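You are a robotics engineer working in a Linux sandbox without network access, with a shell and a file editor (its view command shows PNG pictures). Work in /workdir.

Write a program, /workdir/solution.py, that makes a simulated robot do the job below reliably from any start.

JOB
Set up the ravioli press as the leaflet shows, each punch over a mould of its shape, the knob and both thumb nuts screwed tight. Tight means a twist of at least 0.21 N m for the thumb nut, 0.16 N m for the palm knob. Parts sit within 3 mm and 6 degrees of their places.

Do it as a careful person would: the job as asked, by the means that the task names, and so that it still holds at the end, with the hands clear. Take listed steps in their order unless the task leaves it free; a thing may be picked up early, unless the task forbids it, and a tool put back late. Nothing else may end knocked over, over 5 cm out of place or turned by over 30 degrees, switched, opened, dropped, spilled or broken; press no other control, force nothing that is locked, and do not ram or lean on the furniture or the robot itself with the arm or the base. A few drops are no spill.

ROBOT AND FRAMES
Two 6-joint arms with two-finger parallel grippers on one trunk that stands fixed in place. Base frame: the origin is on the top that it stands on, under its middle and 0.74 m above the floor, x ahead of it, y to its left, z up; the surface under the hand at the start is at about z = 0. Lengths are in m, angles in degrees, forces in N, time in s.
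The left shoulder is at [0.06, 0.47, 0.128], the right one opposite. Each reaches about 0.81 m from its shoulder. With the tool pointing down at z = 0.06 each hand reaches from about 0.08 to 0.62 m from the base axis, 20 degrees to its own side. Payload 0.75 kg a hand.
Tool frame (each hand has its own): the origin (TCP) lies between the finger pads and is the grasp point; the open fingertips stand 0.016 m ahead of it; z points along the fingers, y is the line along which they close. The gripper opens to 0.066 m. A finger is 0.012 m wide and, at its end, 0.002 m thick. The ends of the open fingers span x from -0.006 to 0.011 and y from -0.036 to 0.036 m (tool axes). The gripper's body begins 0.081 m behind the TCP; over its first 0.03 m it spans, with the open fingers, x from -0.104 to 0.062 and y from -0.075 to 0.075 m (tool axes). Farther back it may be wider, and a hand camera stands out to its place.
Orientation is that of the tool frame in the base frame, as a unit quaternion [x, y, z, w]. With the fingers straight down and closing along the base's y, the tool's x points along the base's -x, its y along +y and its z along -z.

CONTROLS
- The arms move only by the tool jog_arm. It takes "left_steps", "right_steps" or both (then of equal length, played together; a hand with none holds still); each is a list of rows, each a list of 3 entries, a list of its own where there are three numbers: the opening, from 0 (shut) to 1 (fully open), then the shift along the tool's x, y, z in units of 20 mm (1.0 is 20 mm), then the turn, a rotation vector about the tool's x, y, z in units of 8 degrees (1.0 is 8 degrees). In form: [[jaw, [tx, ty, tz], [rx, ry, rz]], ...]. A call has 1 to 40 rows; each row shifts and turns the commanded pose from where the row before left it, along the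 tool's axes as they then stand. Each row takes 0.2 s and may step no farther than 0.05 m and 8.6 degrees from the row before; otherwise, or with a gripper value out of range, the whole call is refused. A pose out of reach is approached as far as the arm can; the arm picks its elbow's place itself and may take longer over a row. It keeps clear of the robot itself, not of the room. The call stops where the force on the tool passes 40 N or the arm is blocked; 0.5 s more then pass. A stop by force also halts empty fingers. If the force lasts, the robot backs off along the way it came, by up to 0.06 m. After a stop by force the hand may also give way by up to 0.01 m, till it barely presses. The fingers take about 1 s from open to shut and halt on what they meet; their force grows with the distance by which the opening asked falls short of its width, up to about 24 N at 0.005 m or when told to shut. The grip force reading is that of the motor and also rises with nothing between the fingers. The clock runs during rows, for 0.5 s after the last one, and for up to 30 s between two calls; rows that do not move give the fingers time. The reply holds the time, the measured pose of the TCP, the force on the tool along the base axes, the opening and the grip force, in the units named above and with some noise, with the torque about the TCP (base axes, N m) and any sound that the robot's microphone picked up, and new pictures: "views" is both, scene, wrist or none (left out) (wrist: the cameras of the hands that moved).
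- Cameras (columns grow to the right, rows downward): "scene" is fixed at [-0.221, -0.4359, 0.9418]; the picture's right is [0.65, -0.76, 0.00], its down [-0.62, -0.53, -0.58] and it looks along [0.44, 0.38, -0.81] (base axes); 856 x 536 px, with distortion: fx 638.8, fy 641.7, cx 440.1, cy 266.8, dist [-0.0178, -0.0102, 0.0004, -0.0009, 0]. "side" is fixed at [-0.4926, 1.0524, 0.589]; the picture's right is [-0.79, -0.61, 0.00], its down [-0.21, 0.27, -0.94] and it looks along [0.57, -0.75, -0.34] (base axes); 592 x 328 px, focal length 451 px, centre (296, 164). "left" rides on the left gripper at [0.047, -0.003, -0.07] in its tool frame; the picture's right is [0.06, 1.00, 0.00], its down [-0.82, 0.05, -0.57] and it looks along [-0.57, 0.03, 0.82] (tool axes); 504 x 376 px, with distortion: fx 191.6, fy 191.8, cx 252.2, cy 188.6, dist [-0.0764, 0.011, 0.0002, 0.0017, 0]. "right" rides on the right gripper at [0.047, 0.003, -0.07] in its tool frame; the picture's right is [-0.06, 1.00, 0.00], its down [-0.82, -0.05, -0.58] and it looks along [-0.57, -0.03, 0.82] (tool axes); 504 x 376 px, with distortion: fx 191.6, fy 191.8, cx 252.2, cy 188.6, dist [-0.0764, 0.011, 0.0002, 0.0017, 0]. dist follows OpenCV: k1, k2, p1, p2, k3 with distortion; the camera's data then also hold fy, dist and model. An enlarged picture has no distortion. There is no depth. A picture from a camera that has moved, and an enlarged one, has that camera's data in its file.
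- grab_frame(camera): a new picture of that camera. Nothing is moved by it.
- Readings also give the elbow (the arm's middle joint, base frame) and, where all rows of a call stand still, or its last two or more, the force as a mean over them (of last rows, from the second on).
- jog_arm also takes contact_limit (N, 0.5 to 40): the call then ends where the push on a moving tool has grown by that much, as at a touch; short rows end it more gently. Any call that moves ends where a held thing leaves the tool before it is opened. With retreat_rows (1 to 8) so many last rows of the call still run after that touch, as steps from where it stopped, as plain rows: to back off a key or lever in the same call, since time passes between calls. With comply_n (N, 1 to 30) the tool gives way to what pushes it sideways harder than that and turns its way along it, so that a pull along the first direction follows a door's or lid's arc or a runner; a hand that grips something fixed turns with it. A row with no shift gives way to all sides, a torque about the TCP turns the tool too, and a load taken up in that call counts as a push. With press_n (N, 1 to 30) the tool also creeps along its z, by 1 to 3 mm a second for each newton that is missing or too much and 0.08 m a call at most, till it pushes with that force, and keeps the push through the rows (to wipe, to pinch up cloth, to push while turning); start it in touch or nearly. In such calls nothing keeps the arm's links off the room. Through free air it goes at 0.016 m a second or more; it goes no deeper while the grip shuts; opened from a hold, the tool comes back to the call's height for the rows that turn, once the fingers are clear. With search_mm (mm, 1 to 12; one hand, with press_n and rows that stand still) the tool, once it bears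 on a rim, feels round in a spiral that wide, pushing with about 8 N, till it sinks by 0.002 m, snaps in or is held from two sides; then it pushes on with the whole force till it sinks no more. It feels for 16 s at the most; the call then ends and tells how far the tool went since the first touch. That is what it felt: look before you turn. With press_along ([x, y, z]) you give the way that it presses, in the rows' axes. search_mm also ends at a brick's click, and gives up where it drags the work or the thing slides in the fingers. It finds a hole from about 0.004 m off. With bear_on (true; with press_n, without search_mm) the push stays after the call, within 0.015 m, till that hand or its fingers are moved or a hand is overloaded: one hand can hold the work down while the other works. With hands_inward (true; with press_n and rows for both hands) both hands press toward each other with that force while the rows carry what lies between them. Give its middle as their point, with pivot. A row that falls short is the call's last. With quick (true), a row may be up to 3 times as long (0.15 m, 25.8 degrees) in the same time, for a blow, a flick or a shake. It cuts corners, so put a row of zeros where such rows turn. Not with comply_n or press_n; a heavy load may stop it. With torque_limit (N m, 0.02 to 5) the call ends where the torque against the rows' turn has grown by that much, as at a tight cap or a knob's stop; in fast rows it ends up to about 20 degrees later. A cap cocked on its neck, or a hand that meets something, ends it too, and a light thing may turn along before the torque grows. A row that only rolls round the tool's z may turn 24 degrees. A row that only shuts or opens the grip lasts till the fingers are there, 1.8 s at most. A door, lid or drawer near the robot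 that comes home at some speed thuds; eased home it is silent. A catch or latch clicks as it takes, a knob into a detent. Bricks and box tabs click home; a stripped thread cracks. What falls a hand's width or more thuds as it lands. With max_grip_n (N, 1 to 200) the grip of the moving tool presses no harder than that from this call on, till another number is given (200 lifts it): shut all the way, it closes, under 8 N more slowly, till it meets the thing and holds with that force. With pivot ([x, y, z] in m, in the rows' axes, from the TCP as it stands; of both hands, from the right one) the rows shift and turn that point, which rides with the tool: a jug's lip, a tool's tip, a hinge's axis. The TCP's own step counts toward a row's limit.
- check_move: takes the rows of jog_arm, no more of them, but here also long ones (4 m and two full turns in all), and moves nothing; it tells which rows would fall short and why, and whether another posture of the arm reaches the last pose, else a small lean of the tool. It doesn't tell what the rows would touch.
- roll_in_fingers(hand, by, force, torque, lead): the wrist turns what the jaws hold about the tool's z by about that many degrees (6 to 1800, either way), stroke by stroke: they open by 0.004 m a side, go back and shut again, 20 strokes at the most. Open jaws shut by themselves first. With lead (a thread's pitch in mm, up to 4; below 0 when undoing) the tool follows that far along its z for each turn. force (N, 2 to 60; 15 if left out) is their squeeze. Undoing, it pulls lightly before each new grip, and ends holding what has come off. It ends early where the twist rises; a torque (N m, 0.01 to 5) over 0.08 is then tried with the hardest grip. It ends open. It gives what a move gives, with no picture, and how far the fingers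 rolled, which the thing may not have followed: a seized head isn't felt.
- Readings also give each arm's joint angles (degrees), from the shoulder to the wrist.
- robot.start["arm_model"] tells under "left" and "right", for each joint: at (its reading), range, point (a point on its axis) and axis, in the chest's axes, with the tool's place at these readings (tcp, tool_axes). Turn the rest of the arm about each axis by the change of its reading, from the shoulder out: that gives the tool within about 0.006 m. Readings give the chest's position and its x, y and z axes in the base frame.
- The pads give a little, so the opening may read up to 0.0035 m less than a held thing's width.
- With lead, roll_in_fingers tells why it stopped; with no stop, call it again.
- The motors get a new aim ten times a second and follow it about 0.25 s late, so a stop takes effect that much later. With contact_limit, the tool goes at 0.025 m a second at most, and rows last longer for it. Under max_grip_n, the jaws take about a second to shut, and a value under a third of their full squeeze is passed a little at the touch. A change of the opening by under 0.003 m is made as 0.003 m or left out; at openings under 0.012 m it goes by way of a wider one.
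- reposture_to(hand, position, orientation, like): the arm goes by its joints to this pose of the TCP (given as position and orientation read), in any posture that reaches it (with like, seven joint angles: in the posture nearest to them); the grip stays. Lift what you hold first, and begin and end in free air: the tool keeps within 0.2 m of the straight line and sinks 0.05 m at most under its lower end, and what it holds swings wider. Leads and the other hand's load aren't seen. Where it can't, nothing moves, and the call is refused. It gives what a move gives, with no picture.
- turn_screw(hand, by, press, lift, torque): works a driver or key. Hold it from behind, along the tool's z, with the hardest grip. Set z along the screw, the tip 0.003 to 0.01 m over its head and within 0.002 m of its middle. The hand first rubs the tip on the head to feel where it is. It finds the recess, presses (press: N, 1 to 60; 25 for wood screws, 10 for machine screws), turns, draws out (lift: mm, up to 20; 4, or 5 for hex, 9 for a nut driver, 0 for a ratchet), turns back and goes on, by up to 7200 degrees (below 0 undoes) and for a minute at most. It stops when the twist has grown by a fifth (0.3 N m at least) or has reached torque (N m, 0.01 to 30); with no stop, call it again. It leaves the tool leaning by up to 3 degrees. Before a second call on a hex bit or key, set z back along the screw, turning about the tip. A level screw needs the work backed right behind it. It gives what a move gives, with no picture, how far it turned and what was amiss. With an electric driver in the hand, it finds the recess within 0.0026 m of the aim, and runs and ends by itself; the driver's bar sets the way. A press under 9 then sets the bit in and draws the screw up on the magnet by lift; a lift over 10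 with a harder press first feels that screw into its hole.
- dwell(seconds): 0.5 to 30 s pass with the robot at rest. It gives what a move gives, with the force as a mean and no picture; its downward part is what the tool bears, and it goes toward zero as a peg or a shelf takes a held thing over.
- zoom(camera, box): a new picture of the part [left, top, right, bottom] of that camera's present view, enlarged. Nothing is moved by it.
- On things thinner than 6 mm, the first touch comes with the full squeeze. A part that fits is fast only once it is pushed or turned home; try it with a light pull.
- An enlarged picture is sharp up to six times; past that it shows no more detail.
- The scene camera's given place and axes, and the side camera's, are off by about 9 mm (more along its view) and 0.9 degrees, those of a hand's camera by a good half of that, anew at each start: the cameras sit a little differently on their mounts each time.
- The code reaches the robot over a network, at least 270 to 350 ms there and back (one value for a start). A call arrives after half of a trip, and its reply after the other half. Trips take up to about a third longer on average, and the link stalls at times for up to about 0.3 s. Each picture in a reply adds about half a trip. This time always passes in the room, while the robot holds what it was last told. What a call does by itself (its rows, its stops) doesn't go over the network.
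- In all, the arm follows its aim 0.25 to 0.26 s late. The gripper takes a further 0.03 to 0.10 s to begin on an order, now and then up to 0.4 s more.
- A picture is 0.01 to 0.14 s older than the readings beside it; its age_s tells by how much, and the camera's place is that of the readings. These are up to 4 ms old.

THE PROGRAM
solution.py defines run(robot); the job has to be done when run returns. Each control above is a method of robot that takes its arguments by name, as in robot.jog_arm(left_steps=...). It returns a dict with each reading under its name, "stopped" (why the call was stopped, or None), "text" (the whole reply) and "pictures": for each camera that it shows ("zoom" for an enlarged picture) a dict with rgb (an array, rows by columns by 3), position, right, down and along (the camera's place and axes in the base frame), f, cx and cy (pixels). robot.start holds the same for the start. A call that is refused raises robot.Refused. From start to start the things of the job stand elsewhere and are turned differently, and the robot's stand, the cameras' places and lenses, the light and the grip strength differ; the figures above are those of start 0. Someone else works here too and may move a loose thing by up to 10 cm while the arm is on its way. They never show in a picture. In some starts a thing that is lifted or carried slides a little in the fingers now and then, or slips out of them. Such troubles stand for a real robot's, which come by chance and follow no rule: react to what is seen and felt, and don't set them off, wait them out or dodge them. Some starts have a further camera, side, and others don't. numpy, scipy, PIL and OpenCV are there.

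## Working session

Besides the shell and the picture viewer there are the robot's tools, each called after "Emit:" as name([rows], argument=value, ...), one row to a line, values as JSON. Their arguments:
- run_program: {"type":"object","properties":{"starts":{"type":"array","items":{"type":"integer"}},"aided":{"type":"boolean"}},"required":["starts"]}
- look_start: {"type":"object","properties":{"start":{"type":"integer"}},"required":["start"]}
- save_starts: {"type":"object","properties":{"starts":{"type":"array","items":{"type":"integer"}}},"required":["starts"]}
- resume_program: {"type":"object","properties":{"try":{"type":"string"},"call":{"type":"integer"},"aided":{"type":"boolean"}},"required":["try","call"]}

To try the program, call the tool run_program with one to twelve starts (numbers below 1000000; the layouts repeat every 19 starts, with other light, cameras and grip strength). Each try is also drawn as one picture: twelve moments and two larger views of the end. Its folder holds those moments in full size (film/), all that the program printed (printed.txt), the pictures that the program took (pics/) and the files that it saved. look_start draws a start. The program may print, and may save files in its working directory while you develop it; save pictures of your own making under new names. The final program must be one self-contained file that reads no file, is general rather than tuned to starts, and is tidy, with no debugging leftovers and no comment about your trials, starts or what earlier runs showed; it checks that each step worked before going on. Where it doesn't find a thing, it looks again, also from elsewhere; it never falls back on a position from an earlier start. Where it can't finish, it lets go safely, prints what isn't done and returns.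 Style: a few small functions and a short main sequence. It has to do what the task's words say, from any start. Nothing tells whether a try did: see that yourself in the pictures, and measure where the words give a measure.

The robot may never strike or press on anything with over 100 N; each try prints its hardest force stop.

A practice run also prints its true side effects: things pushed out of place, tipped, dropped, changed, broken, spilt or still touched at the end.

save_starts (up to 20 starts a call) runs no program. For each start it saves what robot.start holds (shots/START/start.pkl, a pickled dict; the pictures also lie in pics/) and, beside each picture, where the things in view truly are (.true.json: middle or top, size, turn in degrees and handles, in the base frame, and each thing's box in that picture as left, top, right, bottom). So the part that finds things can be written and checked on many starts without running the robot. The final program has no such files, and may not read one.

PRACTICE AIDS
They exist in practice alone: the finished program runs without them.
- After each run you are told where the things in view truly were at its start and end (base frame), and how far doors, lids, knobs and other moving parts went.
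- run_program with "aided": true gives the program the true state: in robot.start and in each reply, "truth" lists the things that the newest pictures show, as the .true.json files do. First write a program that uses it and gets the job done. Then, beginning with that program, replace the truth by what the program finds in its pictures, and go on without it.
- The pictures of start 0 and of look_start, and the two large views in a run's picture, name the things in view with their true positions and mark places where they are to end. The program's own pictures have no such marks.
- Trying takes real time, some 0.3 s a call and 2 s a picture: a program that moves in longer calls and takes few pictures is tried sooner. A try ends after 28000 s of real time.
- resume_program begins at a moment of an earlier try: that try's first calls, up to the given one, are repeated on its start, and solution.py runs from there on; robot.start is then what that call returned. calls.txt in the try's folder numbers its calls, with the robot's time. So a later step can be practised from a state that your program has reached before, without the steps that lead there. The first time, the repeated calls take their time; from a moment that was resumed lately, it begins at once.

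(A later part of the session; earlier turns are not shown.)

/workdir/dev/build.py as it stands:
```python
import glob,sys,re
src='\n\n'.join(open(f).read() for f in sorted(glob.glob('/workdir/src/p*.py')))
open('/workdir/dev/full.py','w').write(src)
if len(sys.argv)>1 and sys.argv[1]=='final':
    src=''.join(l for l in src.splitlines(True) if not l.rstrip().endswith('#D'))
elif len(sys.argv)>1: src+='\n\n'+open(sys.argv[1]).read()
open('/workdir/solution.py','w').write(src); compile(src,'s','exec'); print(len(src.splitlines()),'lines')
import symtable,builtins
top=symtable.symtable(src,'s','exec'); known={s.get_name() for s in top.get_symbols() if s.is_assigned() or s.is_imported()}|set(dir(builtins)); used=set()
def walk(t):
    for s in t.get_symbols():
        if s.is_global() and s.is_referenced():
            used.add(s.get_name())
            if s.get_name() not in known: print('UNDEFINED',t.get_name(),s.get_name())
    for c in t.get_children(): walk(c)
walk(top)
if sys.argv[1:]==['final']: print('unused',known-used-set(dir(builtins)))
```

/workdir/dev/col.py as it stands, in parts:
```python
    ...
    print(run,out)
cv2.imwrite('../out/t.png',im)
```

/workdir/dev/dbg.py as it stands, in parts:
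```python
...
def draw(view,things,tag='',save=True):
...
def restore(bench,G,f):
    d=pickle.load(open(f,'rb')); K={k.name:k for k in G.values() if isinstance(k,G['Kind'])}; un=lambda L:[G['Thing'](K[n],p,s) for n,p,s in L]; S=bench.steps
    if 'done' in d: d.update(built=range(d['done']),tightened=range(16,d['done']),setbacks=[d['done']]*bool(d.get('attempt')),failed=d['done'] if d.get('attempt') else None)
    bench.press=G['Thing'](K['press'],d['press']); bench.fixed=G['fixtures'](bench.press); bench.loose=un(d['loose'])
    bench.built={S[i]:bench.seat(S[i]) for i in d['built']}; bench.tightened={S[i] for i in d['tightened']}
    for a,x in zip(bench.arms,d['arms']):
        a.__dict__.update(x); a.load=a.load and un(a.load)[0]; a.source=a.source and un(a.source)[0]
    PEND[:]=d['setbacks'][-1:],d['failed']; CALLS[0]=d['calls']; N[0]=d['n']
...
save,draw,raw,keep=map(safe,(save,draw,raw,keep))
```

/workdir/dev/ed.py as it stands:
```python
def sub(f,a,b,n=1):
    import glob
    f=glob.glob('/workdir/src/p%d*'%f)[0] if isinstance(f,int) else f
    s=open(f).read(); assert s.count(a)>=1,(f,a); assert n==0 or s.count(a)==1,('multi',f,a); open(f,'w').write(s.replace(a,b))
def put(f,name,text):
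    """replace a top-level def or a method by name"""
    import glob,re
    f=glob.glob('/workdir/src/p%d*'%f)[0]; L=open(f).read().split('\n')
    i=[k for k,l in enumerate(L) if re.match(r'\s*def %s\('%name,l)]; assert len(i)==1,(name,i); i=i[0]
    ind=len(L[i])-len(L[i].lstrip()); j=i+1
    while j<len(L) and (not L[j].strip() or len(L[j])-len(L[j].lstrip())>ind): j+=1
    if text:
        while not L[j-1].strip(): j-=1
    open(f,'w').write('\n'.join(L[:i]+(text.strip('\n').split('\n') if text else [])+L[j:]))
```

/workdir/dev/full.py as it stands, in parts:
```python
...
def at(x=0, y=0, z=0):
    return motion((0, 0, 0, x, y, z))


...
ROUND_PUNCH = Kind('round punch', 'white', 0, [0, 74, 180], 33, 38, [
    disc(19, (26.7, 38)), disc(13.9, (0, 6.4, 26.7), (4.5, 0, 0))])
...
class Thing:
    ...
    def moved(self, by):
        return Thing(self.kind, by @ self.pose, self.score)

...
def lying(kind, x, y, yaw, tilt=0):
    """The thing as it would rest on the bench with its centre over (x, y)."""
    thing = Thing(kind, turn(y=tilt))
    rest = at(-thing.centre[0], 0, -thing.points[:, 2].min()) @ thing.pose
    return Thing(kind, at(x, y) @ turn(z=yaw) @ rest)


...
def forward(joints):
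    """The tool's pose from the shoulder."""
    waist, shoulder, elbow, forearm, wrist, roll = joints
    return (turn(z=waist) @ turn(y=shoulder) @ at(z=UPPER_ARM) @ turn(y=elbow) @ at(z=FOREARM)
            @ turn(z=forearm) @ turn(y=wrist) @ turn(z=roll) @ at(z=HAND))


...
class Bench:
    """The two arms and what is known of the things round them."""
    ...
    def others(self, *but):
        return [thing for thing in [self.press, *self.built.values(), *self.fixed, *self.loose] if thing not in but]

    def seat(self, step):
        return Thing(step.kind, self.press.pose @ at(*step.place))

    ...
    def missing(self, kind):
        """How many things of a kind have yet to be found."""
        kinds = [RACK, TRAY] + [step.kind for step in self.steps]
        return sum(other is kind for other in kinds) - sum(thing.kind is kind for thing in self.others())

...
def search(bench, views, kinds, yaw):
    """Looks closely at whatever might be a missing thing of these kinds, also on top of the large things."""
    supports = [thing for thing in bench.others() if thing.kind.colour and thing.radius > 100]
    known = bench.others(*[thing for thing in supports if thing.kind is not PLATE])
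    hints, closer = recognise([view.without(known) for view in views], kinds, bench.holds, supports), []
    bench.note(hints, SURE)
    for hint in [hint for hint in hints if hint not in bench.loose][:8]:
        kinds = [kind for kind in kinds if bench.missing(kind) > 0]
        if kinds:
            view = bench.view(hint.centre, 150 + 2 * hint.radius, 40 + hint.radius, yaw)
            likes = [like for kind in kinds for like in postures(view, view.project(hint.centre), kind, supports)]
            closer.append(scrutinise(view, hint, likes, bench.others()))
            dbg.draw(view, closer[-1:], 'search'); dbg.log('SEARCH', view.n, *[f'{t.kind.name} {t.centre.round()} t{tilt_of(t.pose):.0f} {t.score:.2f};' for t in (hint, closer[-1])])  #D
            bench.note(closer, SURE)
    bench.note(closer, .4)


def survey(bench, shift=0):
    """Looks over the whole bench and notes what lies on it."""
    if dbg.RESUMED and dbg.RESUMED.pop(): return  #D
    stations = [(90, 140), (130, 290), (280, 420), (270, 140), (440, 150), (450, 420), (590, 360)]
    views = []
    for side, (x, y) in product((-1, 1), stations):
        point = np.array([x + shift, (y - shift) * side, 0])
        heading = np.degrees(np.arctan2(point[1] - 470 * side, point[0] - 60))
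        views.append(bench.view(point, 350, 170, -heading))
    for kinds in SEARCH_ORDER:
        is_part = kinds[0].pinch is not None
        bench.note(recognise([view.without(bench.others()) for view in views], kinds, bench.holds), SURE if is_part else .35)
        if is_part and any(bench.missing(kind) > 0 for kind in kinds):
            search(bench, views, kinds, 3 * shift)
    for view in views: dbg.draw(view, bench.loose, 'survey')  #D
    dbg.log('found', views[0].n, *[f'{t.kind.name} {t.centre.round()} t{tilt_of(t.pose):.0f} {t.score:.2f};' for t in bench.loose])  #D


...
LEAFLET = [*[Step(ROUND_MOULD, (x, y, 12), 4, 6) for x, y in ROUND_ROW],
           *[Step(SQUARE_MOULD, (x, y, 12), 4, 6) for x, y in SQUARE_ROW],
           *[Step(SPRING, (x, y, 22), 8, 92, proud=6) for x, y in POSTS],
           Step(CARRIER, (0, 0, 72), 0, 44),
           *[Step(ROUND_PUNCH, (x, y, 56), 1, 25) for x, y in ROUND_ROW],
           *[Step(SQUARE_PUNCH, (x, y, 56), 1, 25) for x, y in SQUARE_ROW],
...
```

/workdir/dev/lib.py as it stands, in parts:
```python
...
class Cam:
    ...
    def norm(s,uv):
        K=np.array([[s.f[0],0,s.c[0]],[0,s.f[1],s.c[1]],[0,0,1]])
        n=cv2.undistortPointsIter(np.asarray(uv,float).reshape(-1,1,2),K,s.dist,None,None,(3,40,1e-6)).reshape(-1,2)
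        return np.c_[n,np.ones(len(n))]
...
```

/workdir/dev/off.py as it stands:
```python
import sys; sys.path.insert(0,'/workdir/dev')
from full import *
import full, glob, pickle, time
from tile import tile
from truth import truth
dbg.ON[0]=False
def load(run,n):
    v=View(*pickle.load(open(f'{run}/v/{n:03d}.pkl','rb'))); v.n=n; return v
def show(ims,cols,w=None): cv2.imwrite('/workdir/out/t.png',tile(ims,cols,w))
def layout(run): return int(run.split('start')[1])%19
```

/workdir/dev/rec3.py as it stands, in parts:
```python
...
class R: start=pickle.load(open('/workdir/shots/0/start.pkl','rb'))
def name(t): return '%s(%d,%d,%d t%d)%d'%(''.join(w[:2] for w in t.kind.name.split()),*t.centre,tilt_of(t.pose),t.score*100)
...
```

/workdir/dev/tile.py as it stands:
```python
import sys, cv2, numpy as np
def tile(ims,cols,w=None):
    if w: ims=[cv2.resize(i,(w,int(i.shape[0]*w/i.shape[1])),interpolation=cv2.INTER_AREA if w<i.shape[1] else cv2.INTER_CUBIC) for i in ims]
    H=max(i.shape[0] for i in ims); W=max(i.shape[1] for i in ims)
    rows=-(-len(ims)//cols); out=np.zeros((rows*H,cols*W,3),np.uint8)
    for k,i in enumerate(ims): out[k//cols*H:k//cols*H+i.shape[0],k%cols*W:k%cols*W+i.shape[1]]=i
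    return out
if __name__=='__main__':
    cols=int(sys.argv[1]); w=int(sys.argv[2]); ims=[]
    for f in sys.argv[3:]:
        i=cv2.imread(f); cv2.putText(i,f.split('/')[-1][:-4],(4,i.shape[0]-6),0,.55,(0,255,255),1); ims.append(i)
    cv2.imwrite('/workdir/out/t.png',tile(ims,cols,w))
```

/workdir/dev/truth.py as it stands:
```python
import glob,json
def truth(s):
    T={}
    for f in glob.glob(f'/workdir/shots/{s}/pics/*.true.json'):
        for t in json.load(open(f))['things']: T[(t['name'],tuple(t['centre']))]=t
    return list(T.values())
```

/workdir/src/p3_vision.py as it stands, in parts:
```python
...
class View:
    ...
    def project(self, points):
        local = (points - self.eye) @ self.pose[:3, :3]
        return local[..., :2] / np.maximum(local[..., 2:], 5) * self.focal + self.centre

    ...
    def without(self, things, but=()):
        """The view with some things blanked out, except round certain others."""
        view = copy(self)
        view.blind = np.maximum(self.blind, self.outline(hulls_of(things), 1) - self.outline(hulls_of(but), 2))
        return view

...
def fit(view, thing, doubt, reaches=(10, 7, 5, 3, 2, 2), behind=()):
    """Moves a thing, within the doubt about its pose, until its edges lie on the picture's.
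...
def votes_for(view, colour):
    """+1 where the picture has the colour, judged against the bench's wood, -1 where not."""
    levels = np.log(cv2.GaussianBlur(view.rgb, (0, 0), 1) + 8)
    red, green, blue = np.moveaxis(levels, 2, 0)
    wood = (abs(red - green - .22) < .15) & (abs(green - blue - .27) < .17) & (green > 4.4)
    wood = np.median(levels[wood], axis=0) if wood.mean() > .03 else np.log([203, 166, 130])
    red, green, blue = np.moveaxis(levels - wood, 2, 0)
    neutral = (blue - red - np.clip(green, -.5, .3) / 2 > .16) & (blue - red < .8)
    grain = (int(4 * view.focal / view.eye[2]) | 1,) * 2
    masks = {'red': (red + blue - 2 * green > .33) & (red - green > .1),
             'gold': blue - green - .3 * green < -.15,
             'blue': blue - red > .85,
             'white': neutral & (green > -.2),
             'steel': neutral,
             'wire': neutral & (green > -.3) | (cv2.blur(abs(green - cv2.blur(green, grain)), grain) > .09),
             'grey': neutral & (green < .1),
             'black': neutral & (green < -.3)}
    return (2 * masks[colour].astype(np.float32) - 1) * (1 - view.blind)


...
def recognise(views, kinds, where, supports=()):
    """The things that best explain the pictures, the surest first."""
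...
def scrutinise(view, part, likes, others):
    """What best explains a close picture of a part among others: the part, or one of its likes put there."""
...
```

View /workdir/out/t.png

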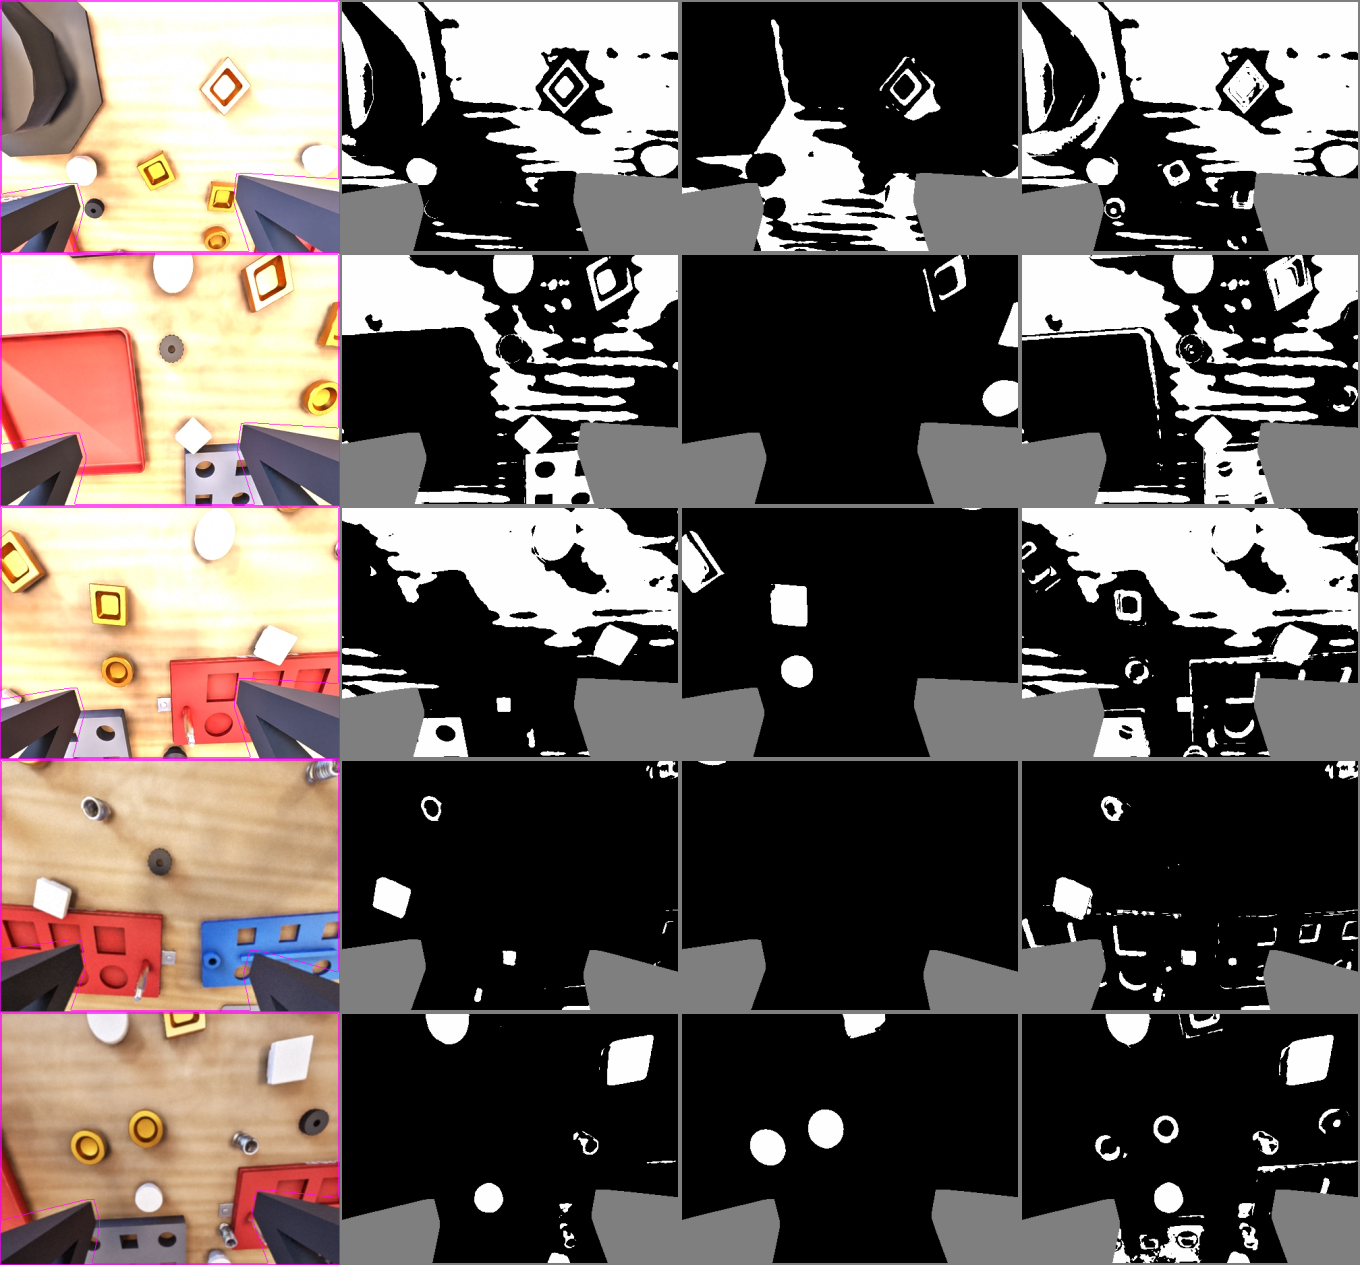

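```bash
cd /workdir && python - <<'E'
import sys; sys.path.insert(0,'dev')
from ed import *
sub(3,"""    wood = (abs(red - green - .22) < .15) & (abs(green - blue - .27) < .17) & (green > 4.4)
""","""    wood = ((abs(red - green - .22) < .15) | (red > 5.55)) & (abs(green - blue - .27) < .17) & (green > 4.4)
""")
sub(3,"""    masks = {""","""    roughness = cv2.blur(abs(green - cv2.blur(green, grain)), grain)
    masks = {""")
sub(3,"""neutral & (green > -.3) | (cv2.blur(abs(green - cv2.blur(green, grain)), grain) > .09),""","""roughness > np.where(neutral, .03, .09),""")
sub(5,"""    supports = [thing""","""    kinds = [kind for kind in kinds if bench.missing(kind)]
    supports = [thing""")
sub(5,"""        kinds = [kind for kind in kinds if bench.missing(kind) > 0]
        if kinds:
""","""        if any(map(bench.missing, kinds)):
""")
sub(5,"        if is_part and any(bench.missing(kind) > 0 for kind in kinds):","        if is_part:")
E
python dev/build.py; cd dev; python rec3.py "[('021_start102',118,567,[]),('021_start102',15,0,[29,30]),('021_start102',38,91,[52,53,54])]+[('020_start%d'%s,15,0,[]) for s in (95,96,97,98,99,100,101,102,104,105,106,112)]" 9
```

```text
1218 lines
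021_start102 118 36s missing [] ropu(310,-390,20 t71)44
    120 round punch [ 310. -390.   20.] t72 0.45; round punch [ 311. -390.   20.] t72 0.45;
    122 round punch [ 407. -110.  102.] t74 0.34; round punch [ 408. -115.  102.] t77 0.33;
    122 round punch [ 396. -228.   19.] t0 0.30; round punch [ 396. -228.   19.] t0 0.31;
    124 round punch [ 480. -339.   19.] t0 0.25; round punch [ 480. -337.   19.] t0 0.25;
    123 round punch [ 437. -383.   19.] t0 0.24; round punch [ 440. -382.   20.] t75 0.25;
    121 round punch [ 312. -191.   19.] t0 0.24; round punch [ 316. -183.   19.] t0 0.00;
    122 round punch [ 343. -118.  101.] t0 0.23; round punch [ 344. -117.  101.] t0 0.25;
    124 round punch [ 480. -278.   19.] t0 0.23; round punch [ 477. -272.   20.] t74 0.25;
021_start102 15 34s missing [] sp(192,61,24 t0)57
    25 spring [193.  62.  25.] t0 0.57; spring [193.  62.  25.] t0 0.57;
    30 spring [ 470. -376.   37.] t90 0.41; spring [ 487. -356.   37.] t90 0.18;
    30 spring [ 456. -301.   37.] t90 0.30; spring [ 477. -300.   37.] t90 0.10;
    19 spring [ 411. -234.   37.] t90 0.30; spring [ 418. -246.   37.] t90 0.26;
    19 spring [ 456. -120.    9.] t90 0.26; spring [ 456. -121.    9.] t90 0.04;
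    20 spring [ 403. -366.   37.] t90 0.26; spring [ 403. -369.   37.] t90 0.20;
    17 spring [ 227. -465.   25.] t0 0.24; spring [ 227. -468.   25.] t0 0.23;
    18 spring [301. -61.   9.] t90 0.20; spring [298. -60.   9.] t90 0.12;
021_start102 38 37s missing [] ropu(177,-86,19 t1)65 sp(192,62,24 t0)58
    48 spring [193.  62.  25.] t0 0.59; spring [193.  62.  25.] t0 0.59;
    43 spring [ 471. -377.   39.] t90 0.35; spring [ 469. -375.   39.] t90 0.34;
    43 spring [ 477. -300.   39.] t90 0.33; spring [ 478. -313.   39.] t90 0.29;
    43 spring [ 412. -377.   39.] t90 0.28; spring [ 399. -362.   39.] t90 0.23;
    44 spring [ 477. -363.   39.] t90 0.27; spring [ 474. -365.   39.] t90 0.15;
    49 spring [471.  98.  10.] t90 0.27; spring [467. 100.  10.] t90 0.00;
    40 spring [ 225. -467.   25.] t0 0.25; spring [ 226. -469.   25.] t0 0.21;
    42 spring [ 476. -249.   39.] t90 0.22; spring [ 451. -246.   39.] t90 0.32;
/020_start95 15 12s missing [] romo(76,-262,9 t0)57 ropu(425,-182,20 t73)71 sp(183,-27,24 t0)65 sp(472,173,24 t0)64
    16 round mould [  76. -263.   10.] t1 0.62; round mould [  77. -263.   10.] t1 0.57;
/020_start96 15 14s missing [] ropu(408,-334,20 t72)53
    20 round punch [ 408. -333.   20.] t74 0.60; round punch [ 409. -334.   20.] t72 0.54;
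    21 round punch [ 492. -240.   19.] t0 0.28; round punch [ 492. -240.   19.] t0 0.27;
    19 round punch [ 406. -173.   19.] t0 0.26; round punch [ 406. -173.   19.] t1 0.29;
    19 round punch [ 444. -128.   19.] t0 0.23; round punch [ 444. -130.   19.] t0 0.20;
/020_start97 15 12s missing [] romo(96,-305,9 t0)62
/020_start98 15 12s missing [] 
/020_start99 15 11s missing [] ropu(437,-59,20 t75)83 kn(473,145,18 t0)62
020_start100 15 11s missing [] 
020_start101 15 13s missing [] sqmo(118,-164,9 t1)65
020_start102 15 35s missing [] sp(193,61,24 t0)59
    25 spring [193.  62.  25.] t0 0.59; spring [193.  62.  25.] t0 0.59;
    20 spring [ 471. -375.   37.] t90 0.38; spring [ 471. -375.   37.] t90 0.37;
    19 spring [ 380. -241.    9.] t90 0.32; spring [ 385. -240.    9.] t90 0.00;
    20 spring [ 458. -300.   37.] t90 0.31; spring [ 479. -311.   37.] t90 0.28;
    19 spring [ 412. -233.   37.] t90 0.30; spring [ 418. -246.   37.] t90 0.28;
    20 spring [ 412. -376.   37.] t90 0.30; spring [ 412. -375.   37.] t90 0.31;
    20 spring [ 479. -301.   37.] t90 0.27; spring [ 478. -317.   37.] t90 0.25;
    17 spring [ 228. -465.   25.] t0 0.26; spring [ 228. -466.   25.] t0 0.27;
020_start104 15 11s missing [] 
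020_start105 15 14s missing [] sqmo(54,-246,9 t0)65
020_start106 15 13s missing [] 
020_start112 15 11s missing [] romo(478,-80,9 t0)65
```

```bash
cd /workdir/dev; cat > t1.py <<'E'
from rec3 import *
run='../runs/021_start102'
b=Bench(R(),LEAFLET); dbg.restore(b,vars(full),run+'/s/567.pkl'); b.built.pop(LEAFLET[9]); b.loose=[]
ims=[]
for n in (122,149,172,116,117,143):
    v=load(run,n); w=v.without([t for t in b.others() if t.kind.colour not in('red','blue')])
    H=recognise([w],[ROUND_PUNCH],b.holds,[t for t in b.others() if t.kind.colour in('red','blue')])
    p=lying(ROUND_PUNCH,406,-57,0).moved(at(z=82))
    s=scrutinise(v,p,[],b.others()); print(n,[name(h) for h in H],name(s))
    ims+=[dbg.draw(w,[s]),np.dstack([((votes_for(w,'white')+1)*127).astype(np.uint8)]*3)]
show(ims,4,340)
E
python t1.py
```

```text
122 ['ropu(407,-110,101 t74)34', 'ropu(396,-228,19 t0)30', 'ropu(312,-190,19 t0)24', 'ropu(342,-117,100 t0)23'] ropu(403,-63,101 t0)38
149 ['ropu(406,-64,100 t0)31', 'ropu(405,-113,100 t0)28', 'ropu(485,-67,20 t74)26'] ropu(406,-64,100 t0)36
172 ['ropu(410,-58,101 t73)51', 'ropu(399,-119,100 t0)31', 'ropu(335,-121,100 t0)28', 'ropu(393,-232,19 t0)23'] ropu(408,-63,101 t0)33
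116 ['ropu(389,138,101 t73)30', 'ropu(366,191,20 t74)28', 'ropu(219,163,20 t73)23', 'ropu(400,-58,100 t0)23', 'ropu(471,259,18 t0)22', 'ropu(238,347,20 t73)20', 'ropu(265,78,20 t73)20', 'ropu(151,125,20 t74)20', 'ropu(526,400,20 t74)20'] ropu(403,-58,101 t0)51
117 ['ropu(397,-55,100 t0)50', 'ropu(334,-91,101 t73)29', 'ropu(273,-6,19 t0)24', 'ropu(508,407,19 t0)23', 'ropu(438,-238,20 t73)23', 'ropu(472,265,20 t73)21'] ropu(397,-54,100 t0)50
143 ['ropu(405,-58,100 t0)31', 'ropu(165,89,20 t73)24', 'ropu(468,256,18 t0)21', 'ropu(257,79,20 t74)21', 'ropu(227,160,19 t0)21'] ropu(408,-57,101 t0)40
```

View /workdir/out/t.png

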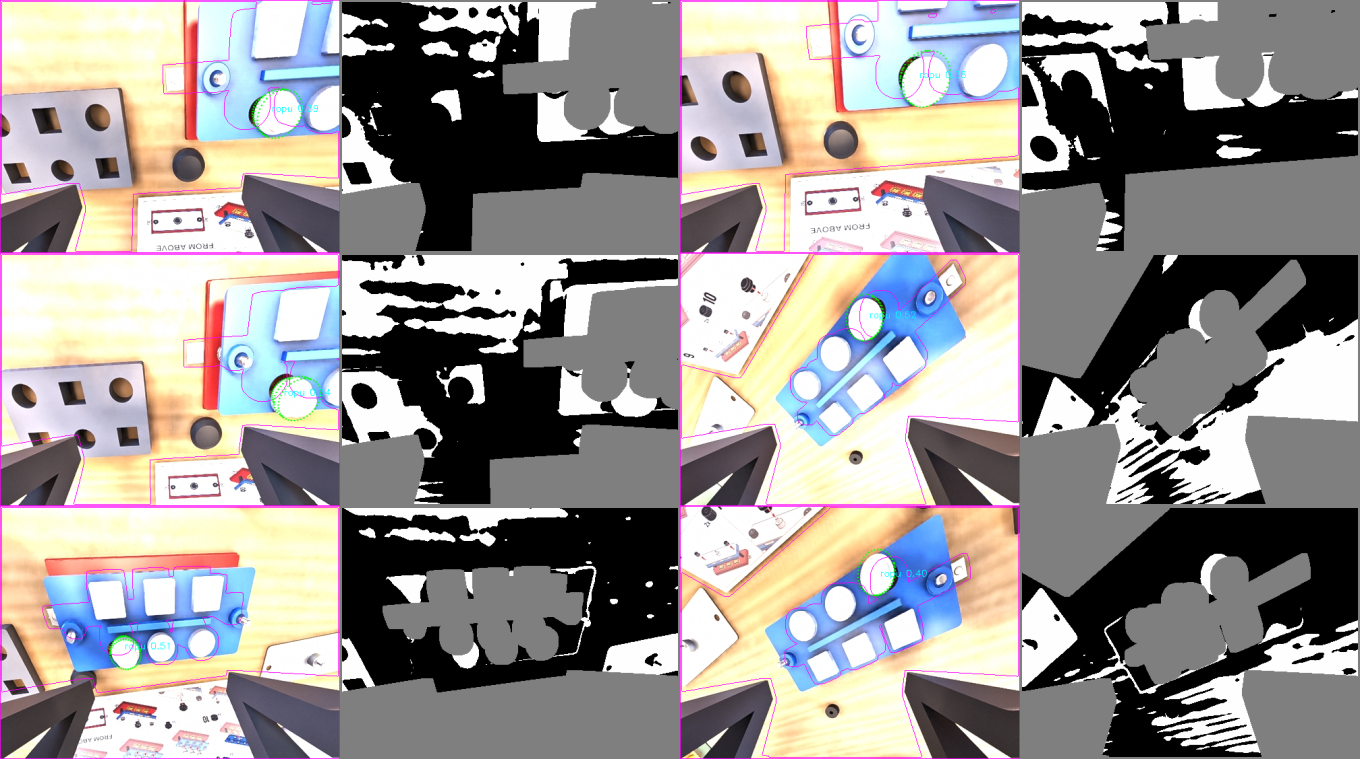

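```bash
cd /workdir/dev; cat > t1.py <<'E'
from rec3 import *
run='../runs/021_start102'
b=Bench(R(),LEAFLET); dbg.restore(b,vars(full),run+'/s/567.pkl'); seat=b.built.pop(LEAFLET[9]); b.loose=[]
ims=[]; print(seat.centre)
for n in (88,91,95,99,100,103,107,111,116,117,122,143):
    v=load(run,n)
    s=max((fit(v,seat.moved(at(x,y,z)),(3,3,1,8,8,8),behind=b.others()) for x in(-10,0,10) for y in (-10,0,10) for z in (0,26)),key=lambda t:t.score); print(n,name(s))
    im=dbg.draw(v,[seat]); c=v.project(seat.centre+(0,0,20)); r=55*v.focal/norm(v.eye-seat.centre)
    ims.append(cv2.resize(cv2.getRectSubPix(im,(int(2*r),int(2*r)),tuple(map(float,c))),(300,300),interpolation=cv2.INTER_CUBIC))
show(ims,4)
E
python t1.py
```

```text
[405.5  -63.76  75.  ]
88 ropu(405,-63,74 t0)100
91 ropu(405,-63,74 t1)96
95 ropu(404,-64,74 t1)97
99 ropu(403,-63,76 t0)87
100 ropu(404,-63,75 t1)64
103 ropu(405,-63,75 t0)100
107 ropu(395,-73,75 t0)0
111 ropu(416,-72,74 t0)57
116 ropu(405,-54,80 t1)88
117 ropu(405,-54,78 t1)80
122 ropu(405,-55,77 t1)71
143 ropu(409,-56,79 t1)100
```

View /workdir/out/t.png

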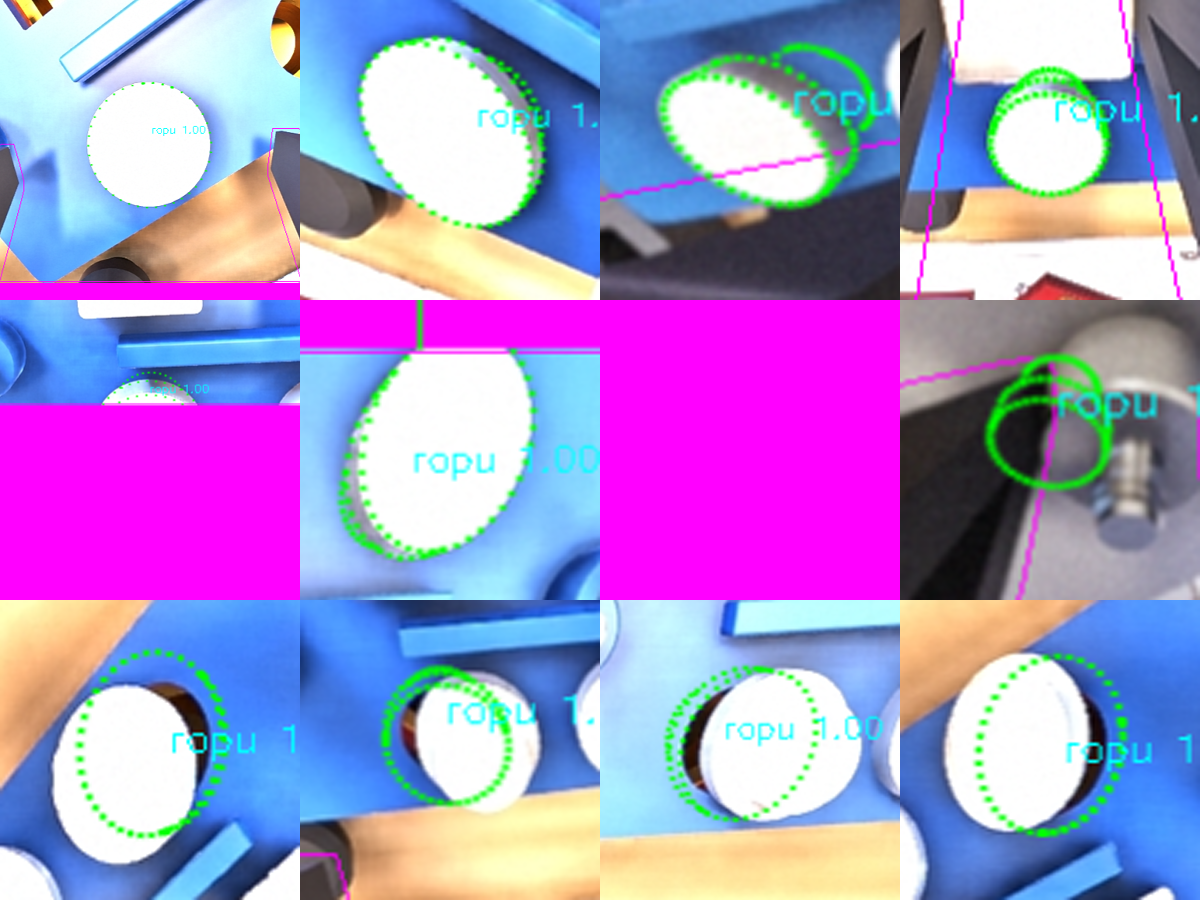

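```bash
cd /workdir; python dev/sm.py runs/021_start102 503 556 'found|XX' | cut -c1-260 | grep -v "settle [1-9]" | head -50; awk '$1>=508 && $1<=519' runs/021_start102/raw.txt | cut -d' ' -f1,3,5,6,8,11,12,14,16-19; grep -n -i "sound\|thud" runs/021_start102/log.txt | cut -c1-200 | head
```

```text
504 load 106 0.52 [1.0 0.7 -0.5 -0.6 0.4 -0.5] 35.00
505 drift 107 0.30 [0.0 0.0 0.0 -0.2 -0.1 0.2]
505 settle 0 [2.4 -1.0 4.6] [-1.7 1.9 0.9] [-0.9 -0.3 0.1 1.6 -0.0 -2.2] [-1.0 1.0]
507 settle 0 [0.7 -1.2 6.4 ] [0.3 -0.2 0.4] [-0.4 -2.6 2.1 1.1 -1.1 -1.0] [-1.0 1.0]
510 sink 18.26 0 [-0.6 -0.5 16.6] [0.3 -0.2 0.1] -6.30
511 sink 6.59 0 [-0.0 -0.3 6.8] [0.6 -0.5 -0.0] 1.40
512 sink -1 0 [-0.2 -0.7 -0.9] [0.8 -0.4 -0.1 ] -7.20
514 !! jog_arm stopped in row 2 (right hand): the force on the tool passed its limit at 40 N (the readings are from after the stop); the commanded pose is now the measured one | right joints allow a turn about the tool's z of: [200.0, -140.0] stops so far: 1, 
514 SETBACK square punch stopped in row 2 (right hand): the force on the tool passed its limit at 40 N (the readings are from after the stop); the com
514 travel right 165.00 [229.4 0.0 75.1] [71.8 33.3 79.7 -4.5 48.7 16.4]
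516 sink 25.62 1.37 [0.9 -0.6 27.5] [0.0 -0.3 -0.3] 4.30
517 sink 17.49 0 [-0.4 -1.5 16.5] [-0.3 -0.0 -0.1] 3.60
518 sink 6.53 0 [0.8 -0.2 6.8 ] [0.0 -0.1 -0.0] 5.40
519 sink -1 0 [0.5 0.1 -3.0] [-0.1 0.1 -0.0] 3.20
523 travel right 220.00 [300.0 -500.0 280.0] [-7.1 -10.0 90.2 0.5 97.7 -4.2]
524 travel left 163.93 [355.0 69.6 163.9] [-54.3 40.4 49.5 2.3 89.1 -79.2]
526 SEAT 108 square punch 0.90 [-1.7 -4.7 0.1 0.4 -1.3 2.1] 0.95
526 SAVED 526 1134.40 15
526 plan top plate [506.5 377.4 20.7] 0.72 ((1.12), 'left', 8)
526 travel left 105.00 [507.3 376.4 63.2] [-11.0 31.7 83.7 -1.7 56.3 36.0]
528 measure 0.69 [-0.1 1.3 -0.9] 1.22
528 settle 0 [-1.4 -4.1 -4.6] [-0.3 1.8 -0.7 ] [0.0 0.0 0.0 0.0 0.0 0.0] [1.0 1.0]
531 settle 0 [0.1 -0.7 32.2] [-0.2 -0.7 -0.1 ] [-0.1 -1.3 0.6 1.2 -0.6 -1.3] [-1.0 1.0]
533 settle 0 [-0.8 -0.1 2.6] [-0.1 0.2 0.1] [0.0 -0.7 0.5 1.2 -0.5 -1.4] [1.0 1.0]
535 grip 27.40 [0.1 -0.5 0.3 0.1 -0.4 1.0 ]
536 travel left 167.29 [375.8 -2.5 167.3] [-57.5 53.1 27.1 4.0 90.5 -6.9]
538 load 110 0.67 [0.2 -0.0 -0.1 -0.2 0.1 0.0] 27.40
539 drift 111 0.00 [0.0 0.0 0.0 0.0 -0.0 0.0]
539 settle 0 [2.6 3.3 20.6] [-0.1 -0.5 0.8] [-0.0 -0.8 0.4 1.3 -0.5 -1.5] [1.0 -1.0]
541 settle 0 [0.9 -0.3 6.6] [0.3 0.0 0.3 ] [-0.2 -0.0 -0.6 0.9 -0.1 -1.0] [1.0 -1.0]
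544 sink 15.64 1.52 [-0.2 0.3 17.7] [-0.0 -0.1 0.0] 3.90
545 sink 7.66 10.04 [-0.0 0.1 16.7] [-0.9 -0.6 0.3] 8.10
546 sink 6.69 19.17 [0.5 0.3 16.3] [-0.7 -0.4 0.3] 11.20
549 load 112 0.72 [2.6 3.5 0.2 -1.1 1.3 -2.1] 27.40
550 drift 113 0.00 [0.0 0.0 0.0 0.0 0.0 0.0]
550 settle 0 [1.8 -0.6 5.8] [-3.0 -4.1 0.2] [-0.1 -0.5 0.1 0.7 -0.4 -0.7] [1.0 -1.0]
551 settle 0 [0.6 -1.1 6.0] [0.1 -0.3 0.2] [-0.1 -0.3 0.2 0.7 -0.5 -0.9] [1.0 -1.0]
508.000 5.000 50.451 34.418 74.849 54.253 33.315 75.304 35.000 13.200 22.300 3.400
509.000 5.000 50.448 34.000 74.526 54.229 33.131 75.243 35.000 2.600 2.400 -4.500
510.000 5.000 50.448 36.494 72.738 54.214 35.337 73.343 35.000 -0.900 -4.000 -6.300
511.000 5.000 50.446 38.566 70.549 53.940 37.769 70.865 35.000 13.300 22.200 1.400
512.000 5.000 50.445 40.282 68.719 53.746 39.633 69.067 35.000 -1.200 -1.100 -7.200
513.000 1.000 50.963 40.806 68.400 53.814 39.604 68.913 35.000 9.800 16.400 6.000
514.000 2.000 50.963 40.806 68.400 53.540 39.947 68.408 44.000 7.500 12.700 5.400
515.000 22.000 33.624 80.019 48.619 32.671 79.734 48.872 44.000 0.800 1.100 3.100
516.000 5.000 34.625 80.388 47.827 33.446 80.102 48.167 44.000 1.400 2.100 4.300
517.000 5.000 35.489 81.054 46.437 34.285 80.965 46.783 44.000 1.200 0.800 3.600
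518.000 5.000 36.420 81.768 44.655 35.161 81.659 44.892 44.000 0.400 2.100 5.400
519.000 5.000 37.135 82.260 43.508 36.149 82.073 43.649 44.000 0.900 2.000 3.200
```

```bash
cd /workdir; python dev/sm.py runs/021_start102 494 509 'found|XX' | cut -c1-160; cat > dev/t2.py <<'E'
from off import *
import matplotlib; matplotlib.use('Agg'); import matplotlib.pyplot as plt
fig,ax=plt.subplots(3,4,figsize=(16,9))
for i,r in enumerate(sorted(glob.glob('../runs/021_*'))):
    D=np.loadtxt(r+'/raw.txt'); aim=D[:,3:9]; q=D[:,9:15]; F=norm(D[:,16:19],axis=1); reach=np.array([norm(forward(x)[:2,3]) for x in q])
    ax[0,i].scatter(q[:,2],F,c=D[:,1],s=5,cmap='bwr'); ax[0,i].set_title(r[-8:]+' |F| vs elbow')
    ax[1,i].scatter(reach,(aim-q)[:,1],c=D[:,1],s=5,cmap='bwr'); ax[1,i].set_title('shoulder aim-q vs reach'); ax[1,i].set_ylim(-5,3)
    ax[2,i].scatter(reach,(aim-q)[:,2],c=D[:,1],s=5,cmap='bwr'); ax[2,i].set_title('elbow aim-q vs reach'); ax[2,i].set_ylim(-3,3)
plt.tight_layout(); plt.savefig('../out/t.png',dpi=80)
E
cd dev; python t2.py
```

```text
494 SEAT 104 square punch 1.00 [0.7 0.2 0.2 0.1 -0.4 -0.1] 0.96
494 SAVED 494 1057.30 14
494 plan square punch [349.6 -387.6 19.2] 0.22 ((9.52), 'right', 16)
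494 travel right 150.00 [349.2 -387.9 80.6] [10.0 0.1 122.4 13.3 42.6 -39.7]
496 measure 0.66 [0.1 0.1 -0.6 ] 3.02
496 settle 0 [-1.9 0.9 18.9] [-1.6 2.0 -0.6] [-0.2 -1.1 0.6 0.6 -0.4 -0.2] [1.0 1.0]
497 settle 1 [-1.1 0.1 -0.9] [-0.3 0.2 -0.3] [-0.7 -0.4 0.3 0.9 -0.1 -1.2] [1.0 1.0]
497 settle 0 [-1.1 0.1 13.1] [-0.3 0.2 -0.3] [-0.7 -0.4 0.3 0.9 -0.1 -1.2] [1.0 1.0]
498 settle 1 [-1.1 -0.9 0.6] [-0.1 0.1 -0.0] [-1.0 -0.4 0.2 1.3 -0.1 -1.8] [1.0 1.0]
498 settle 0 [-1.1 -0.9 4.6] [-0.1 0.1 -0.0] [-1.0 -0.4 0.2 1.3 -0.1 -1.8] [1.0 1.0]
499 settle 1 [1.5 -0.7 -0.5] [-0.1 -0.1 -0.6 ] [-0.9 -0.1 0.1 1.5 -0.2 -1.9] [1.0 1.0]
500 settle 2 [0.6 -0.2 -0.8] [-0.1 0.2 0.1] [-0.9 -0.3 0.1 1.6 -0.0 -2.2] [1.0 -1.0]
501 grip 35.00 [-0.3 -0.0 -0.2 0.4 -0.8 0.8]
502 travel right 168.48 [344.2 60.0 153.5] [59.1 57.9 21.6 8.8 84.7 -27.5]
504 load 106 0.52 [1.0 0.7 -0.5 -0.6 0.4 -0.5] 35.00
505 drift 107 0.30 [0.0 0.0 0.0 -0.2 -0.1 0.2]
505 settle 0 [2.4 -1.0 4.6] [-1.7 1.9 0.9] [-0.9 -0.3 0.1 1.6 -0.0 -2.2] [-1.0 1.0]
506 settle 1 [1.0 -0.7 6.3 ] [0.3 -0.2 0.7] [-0.5 -2.9 1.8 1.2 -0.8 -1.4] [-1.0 1.0]
507 settle 2 [0.7 -1.2 0.4 ] [0.3 -0.2 0.4] [-0.4 -2.6 2.1 1.1 -1.1 -1.0] [-1.0 1.0]
507 settle 0 [0.7 -1.2 6.4 ] [0.3 -0.2 0.4] [-0.4 -2.6 2.1 1.1 -1.1 -1.0] [-1.0 1.0]
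508 settle 1 [-0.1 -0.8 -1.1] [0.4 -0.2 0.2] [-0.3 -2.2 1.7 1.1 -1.0 -0.7] [-1.0 1.0]
509 settle 2 [-0.3 0.3 0.3] [0.6 -0.3 -0.1] [-0.2 -1.9 1.2 1.0 -0.7 -0.5] [-1.0 -1.0]Traceback (most recent call last):
  File "/workdir/dev/t2.py", line 2, in <module>
    import matplotlib; matplotlib.use('Agg'); import matplotlib.pyplot as plt
    ^^^^^^^^^^^^^^^^^
ModuleNotFoundError: No module named 'matplotlib'
```

View /workdir/out/t.png

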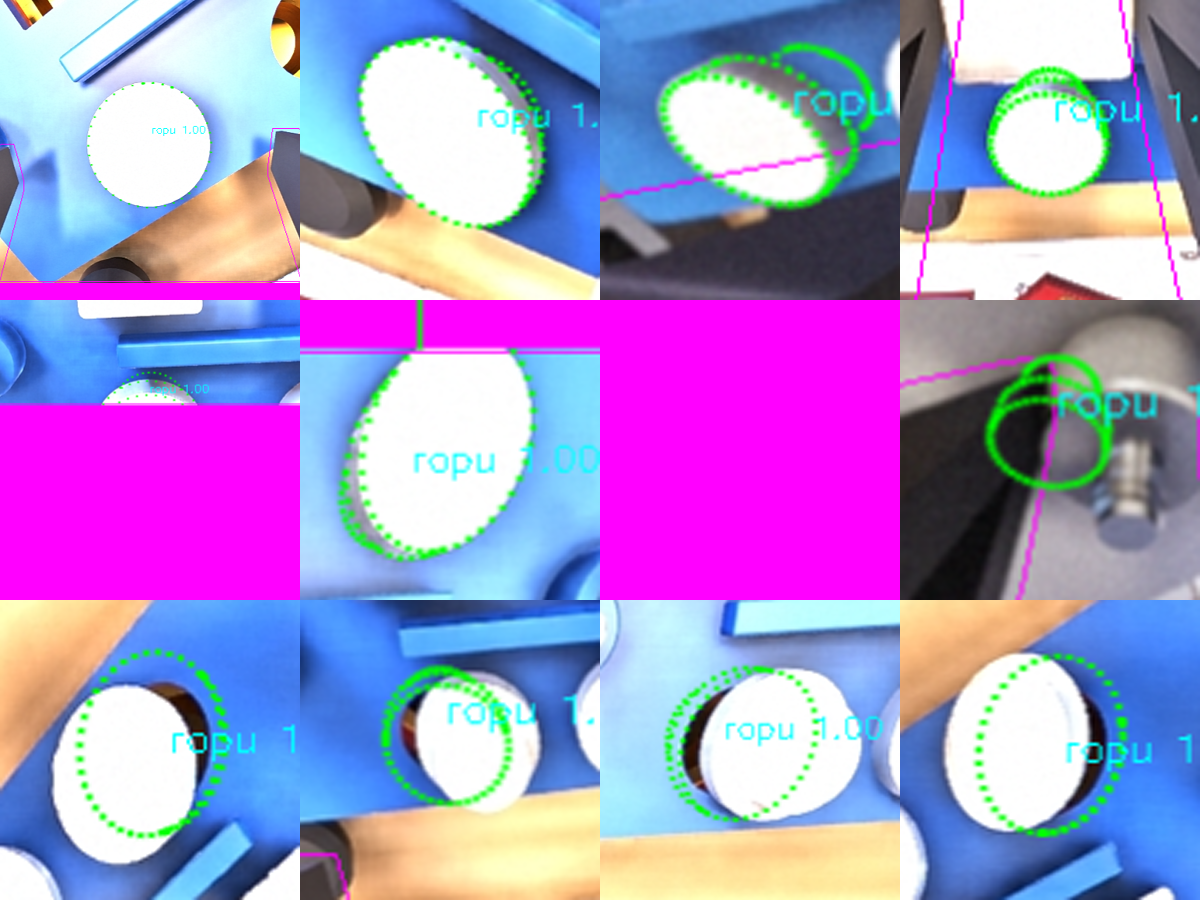

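```bash
cd /workdir/dev; cat > t2.py <<'E'
from off import *
for r in sorted(glob.glob('../runs/021_*')+glob.glob('../runs/016_*')):
    D=np.loadtxt(r+'/raw.txt'); q=D[:,9:15]; F=norm(D[:,16:19],axis=1); print(r[-12:],end=' ')
    for a,b in [(0,20),(20,26),(26,32),(32,40),(40,50),(50,70),(70,180)]:
        m=(q[:,2]>=a)&(q[:,2]<b); print('%d-%d: n%d %.0f/%.0f'%(a,b,m.sum(),np.median(F[m]) if m.any() else 0,F[m].max() if m.any() else 0),end=' | ')
    print()
E
python t2.py; cd ..; awk '$1>=501 && $1<=514' runs/021_start102/raw.txt | cut -d' ' -f1,3,10-19; sed -n 512,516p runs/021_start102/calls.txt | cut -c1-300; cat runs/021_start102/printed.txt | head
```

```text
/016_start69 0-20: n8 16/26 | 20-26: n45 13/29 | 26-32: n71 14/29 | 32-40: n79 13/26 | 40-50: n52 8/22 | 50-70: n106 7/23 | 70-180: n146 6/14 | 
/016_start78 0-20: n23 18/37 | 20-26: n17 11/28 | 26-32: n43 9/26 | 32-40: n20 15/24 | 40-50: n26 9/16 | 50-70: n27 10/17 | 70-180: n88 5/15 | 
/016_start83 0-20: n3 9/9 | 20-26: n24 20/31 | 26-32: n35 15/29 | 32-40: n56 10/27 | 40-50: n28 7/24 | 50-70: n63 7/25 | 70-180: n78 6/15 | 
/016_start85 0-20: n0 0/0 | 20-26: n22 18/26 | 26-32: n57 17/30 | 32-40: n19 10/20 | 40-50: n49 13/28 | 50-70: n164 10/25 | 70-180: n130 7/15 | 
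021_start102 0-20: n17 16/27 | 20-26: n71 17/29 | 26-32: n82 13/30 | 32-40: n134 13/27 | 40-50: n86 11/26 | 50-70: n74 7/17 | 70-180: n214 7/15 | 
021_start104 0-20: n5 18/21 | 20-26: n89 13/28 | 26-32: n53 16/25 | 32-40: n75 11/24 | 40-50: n73 7/24 | 50-70: n283 5/18 | 70-180: n159 6/14 | 
021_start112 0-20: n8 21/23 | 20-26: n40 14/28 | 26-32: n31 18/24 | 32-40: n17 13/21 | 40-50: n23 11/20 | 50-70: n65 8/18 | 70-180: n107 9/14 | 
/021_start95 0-20: n9 15/24 | 20-26: n34 19/26 | 26-32: n43 17/26 | 32-40: n63 14/27 | 40-50: n49 9/27 | 50-70: n98 7/19 | 70-180: n158 8/14 | 
501.000 2.000 8.788 4.134 127.756 19.696 31.704 -47.458 35.000 -8.700 0.500 0.600
502.000 8.000 8.669 -0.214 124.491 16.804 39.585 -43.838 35.000 -0.900 0.000 -8.700
503.000 30.000 58.661 60.458 19.134 9.453 86.222 -29.067 35.000 -1.500 -2.600 -6.400
506.000 5.000 59.097 55.038 29.292 8.842 78.669 -29.620 35.000 13.300 22.800 3.800
507.000 5.000 59.147 54.630 31.158 8.732 77.218 -29.541 35.000 14.900 22.800 3.200
508.000 5.000 59.223 54.253 33.315 8.816 75.304 -29.513 35.000 13.200 22.300 3.400
509.000 5.000 59.338 54.229 33.131 8.682 75.243 -29.125 35.000 2.600 2.400 -4.500
510.000 5.000 59.337 54.214 35.337 8.727 73.343 -29.527 35.000 -0.900 -4.000 -6.300
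511.000 5.000 59.325 53.940 37.769 8.744 70.865 -29.813 35.000 13.300 22.200 1.400
512.000 5.000 59.282 53.746 39.633 8.932 69.067 -30.075 35.000 -1.200 -1.100 -7.200
513.000 1.000 59.317 53.814 39.604 8.895 68.913 -30.047 35.000 9.800 16.400 6.000
514.000 2.000 59.370 53.540 39.947 9.142 68.408 -30.010 44.000 7.500 12.700 5.400
512 1099.1 s jog_arm
513 1100.2 s jog_arm
514 1101.9 s jog_arm
515 1107.3 s jog_arm
516 1109.2 s jog_arm
round mould: it was not where it had been
square punch: stopped in row 2 (right hand): the force on the tool passed its limit at 40 N (the readings are from after the stop); the commanded pose is now the measured one
top plate: it has swung too far in the fingers
top plate: it has swung too far in the fingers
top plate: it has swung too far in the fingers
top plate: it has swung too far in the fingers
top plate: no hand can get at it
Stopped, as the top plate could not be fitted. Not done: top plate, thumb nut, thumb nut, knob
```

```bash
cd /workdir; python dev/tile.py 3 440 runs/021_start102/d/{103,104,106,107,108,110}_*.jpg; ls runs/021_start102/film; cat runs/021_start102/calls.txt | sed -n '485p;504p;544p'
```

```text
00_0s.png
01_49s.png
02_113s.png
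03_207s.png
04_294s.png
05_483s.png
06_665s.png
07_1024s.png
08_1204s.png
09_1409s.png
10_1774s.png
11_2022s.png
485 1041.9 s jog_arm
504 1084.8 s zoom
544 1173.9 s jog_arm
```

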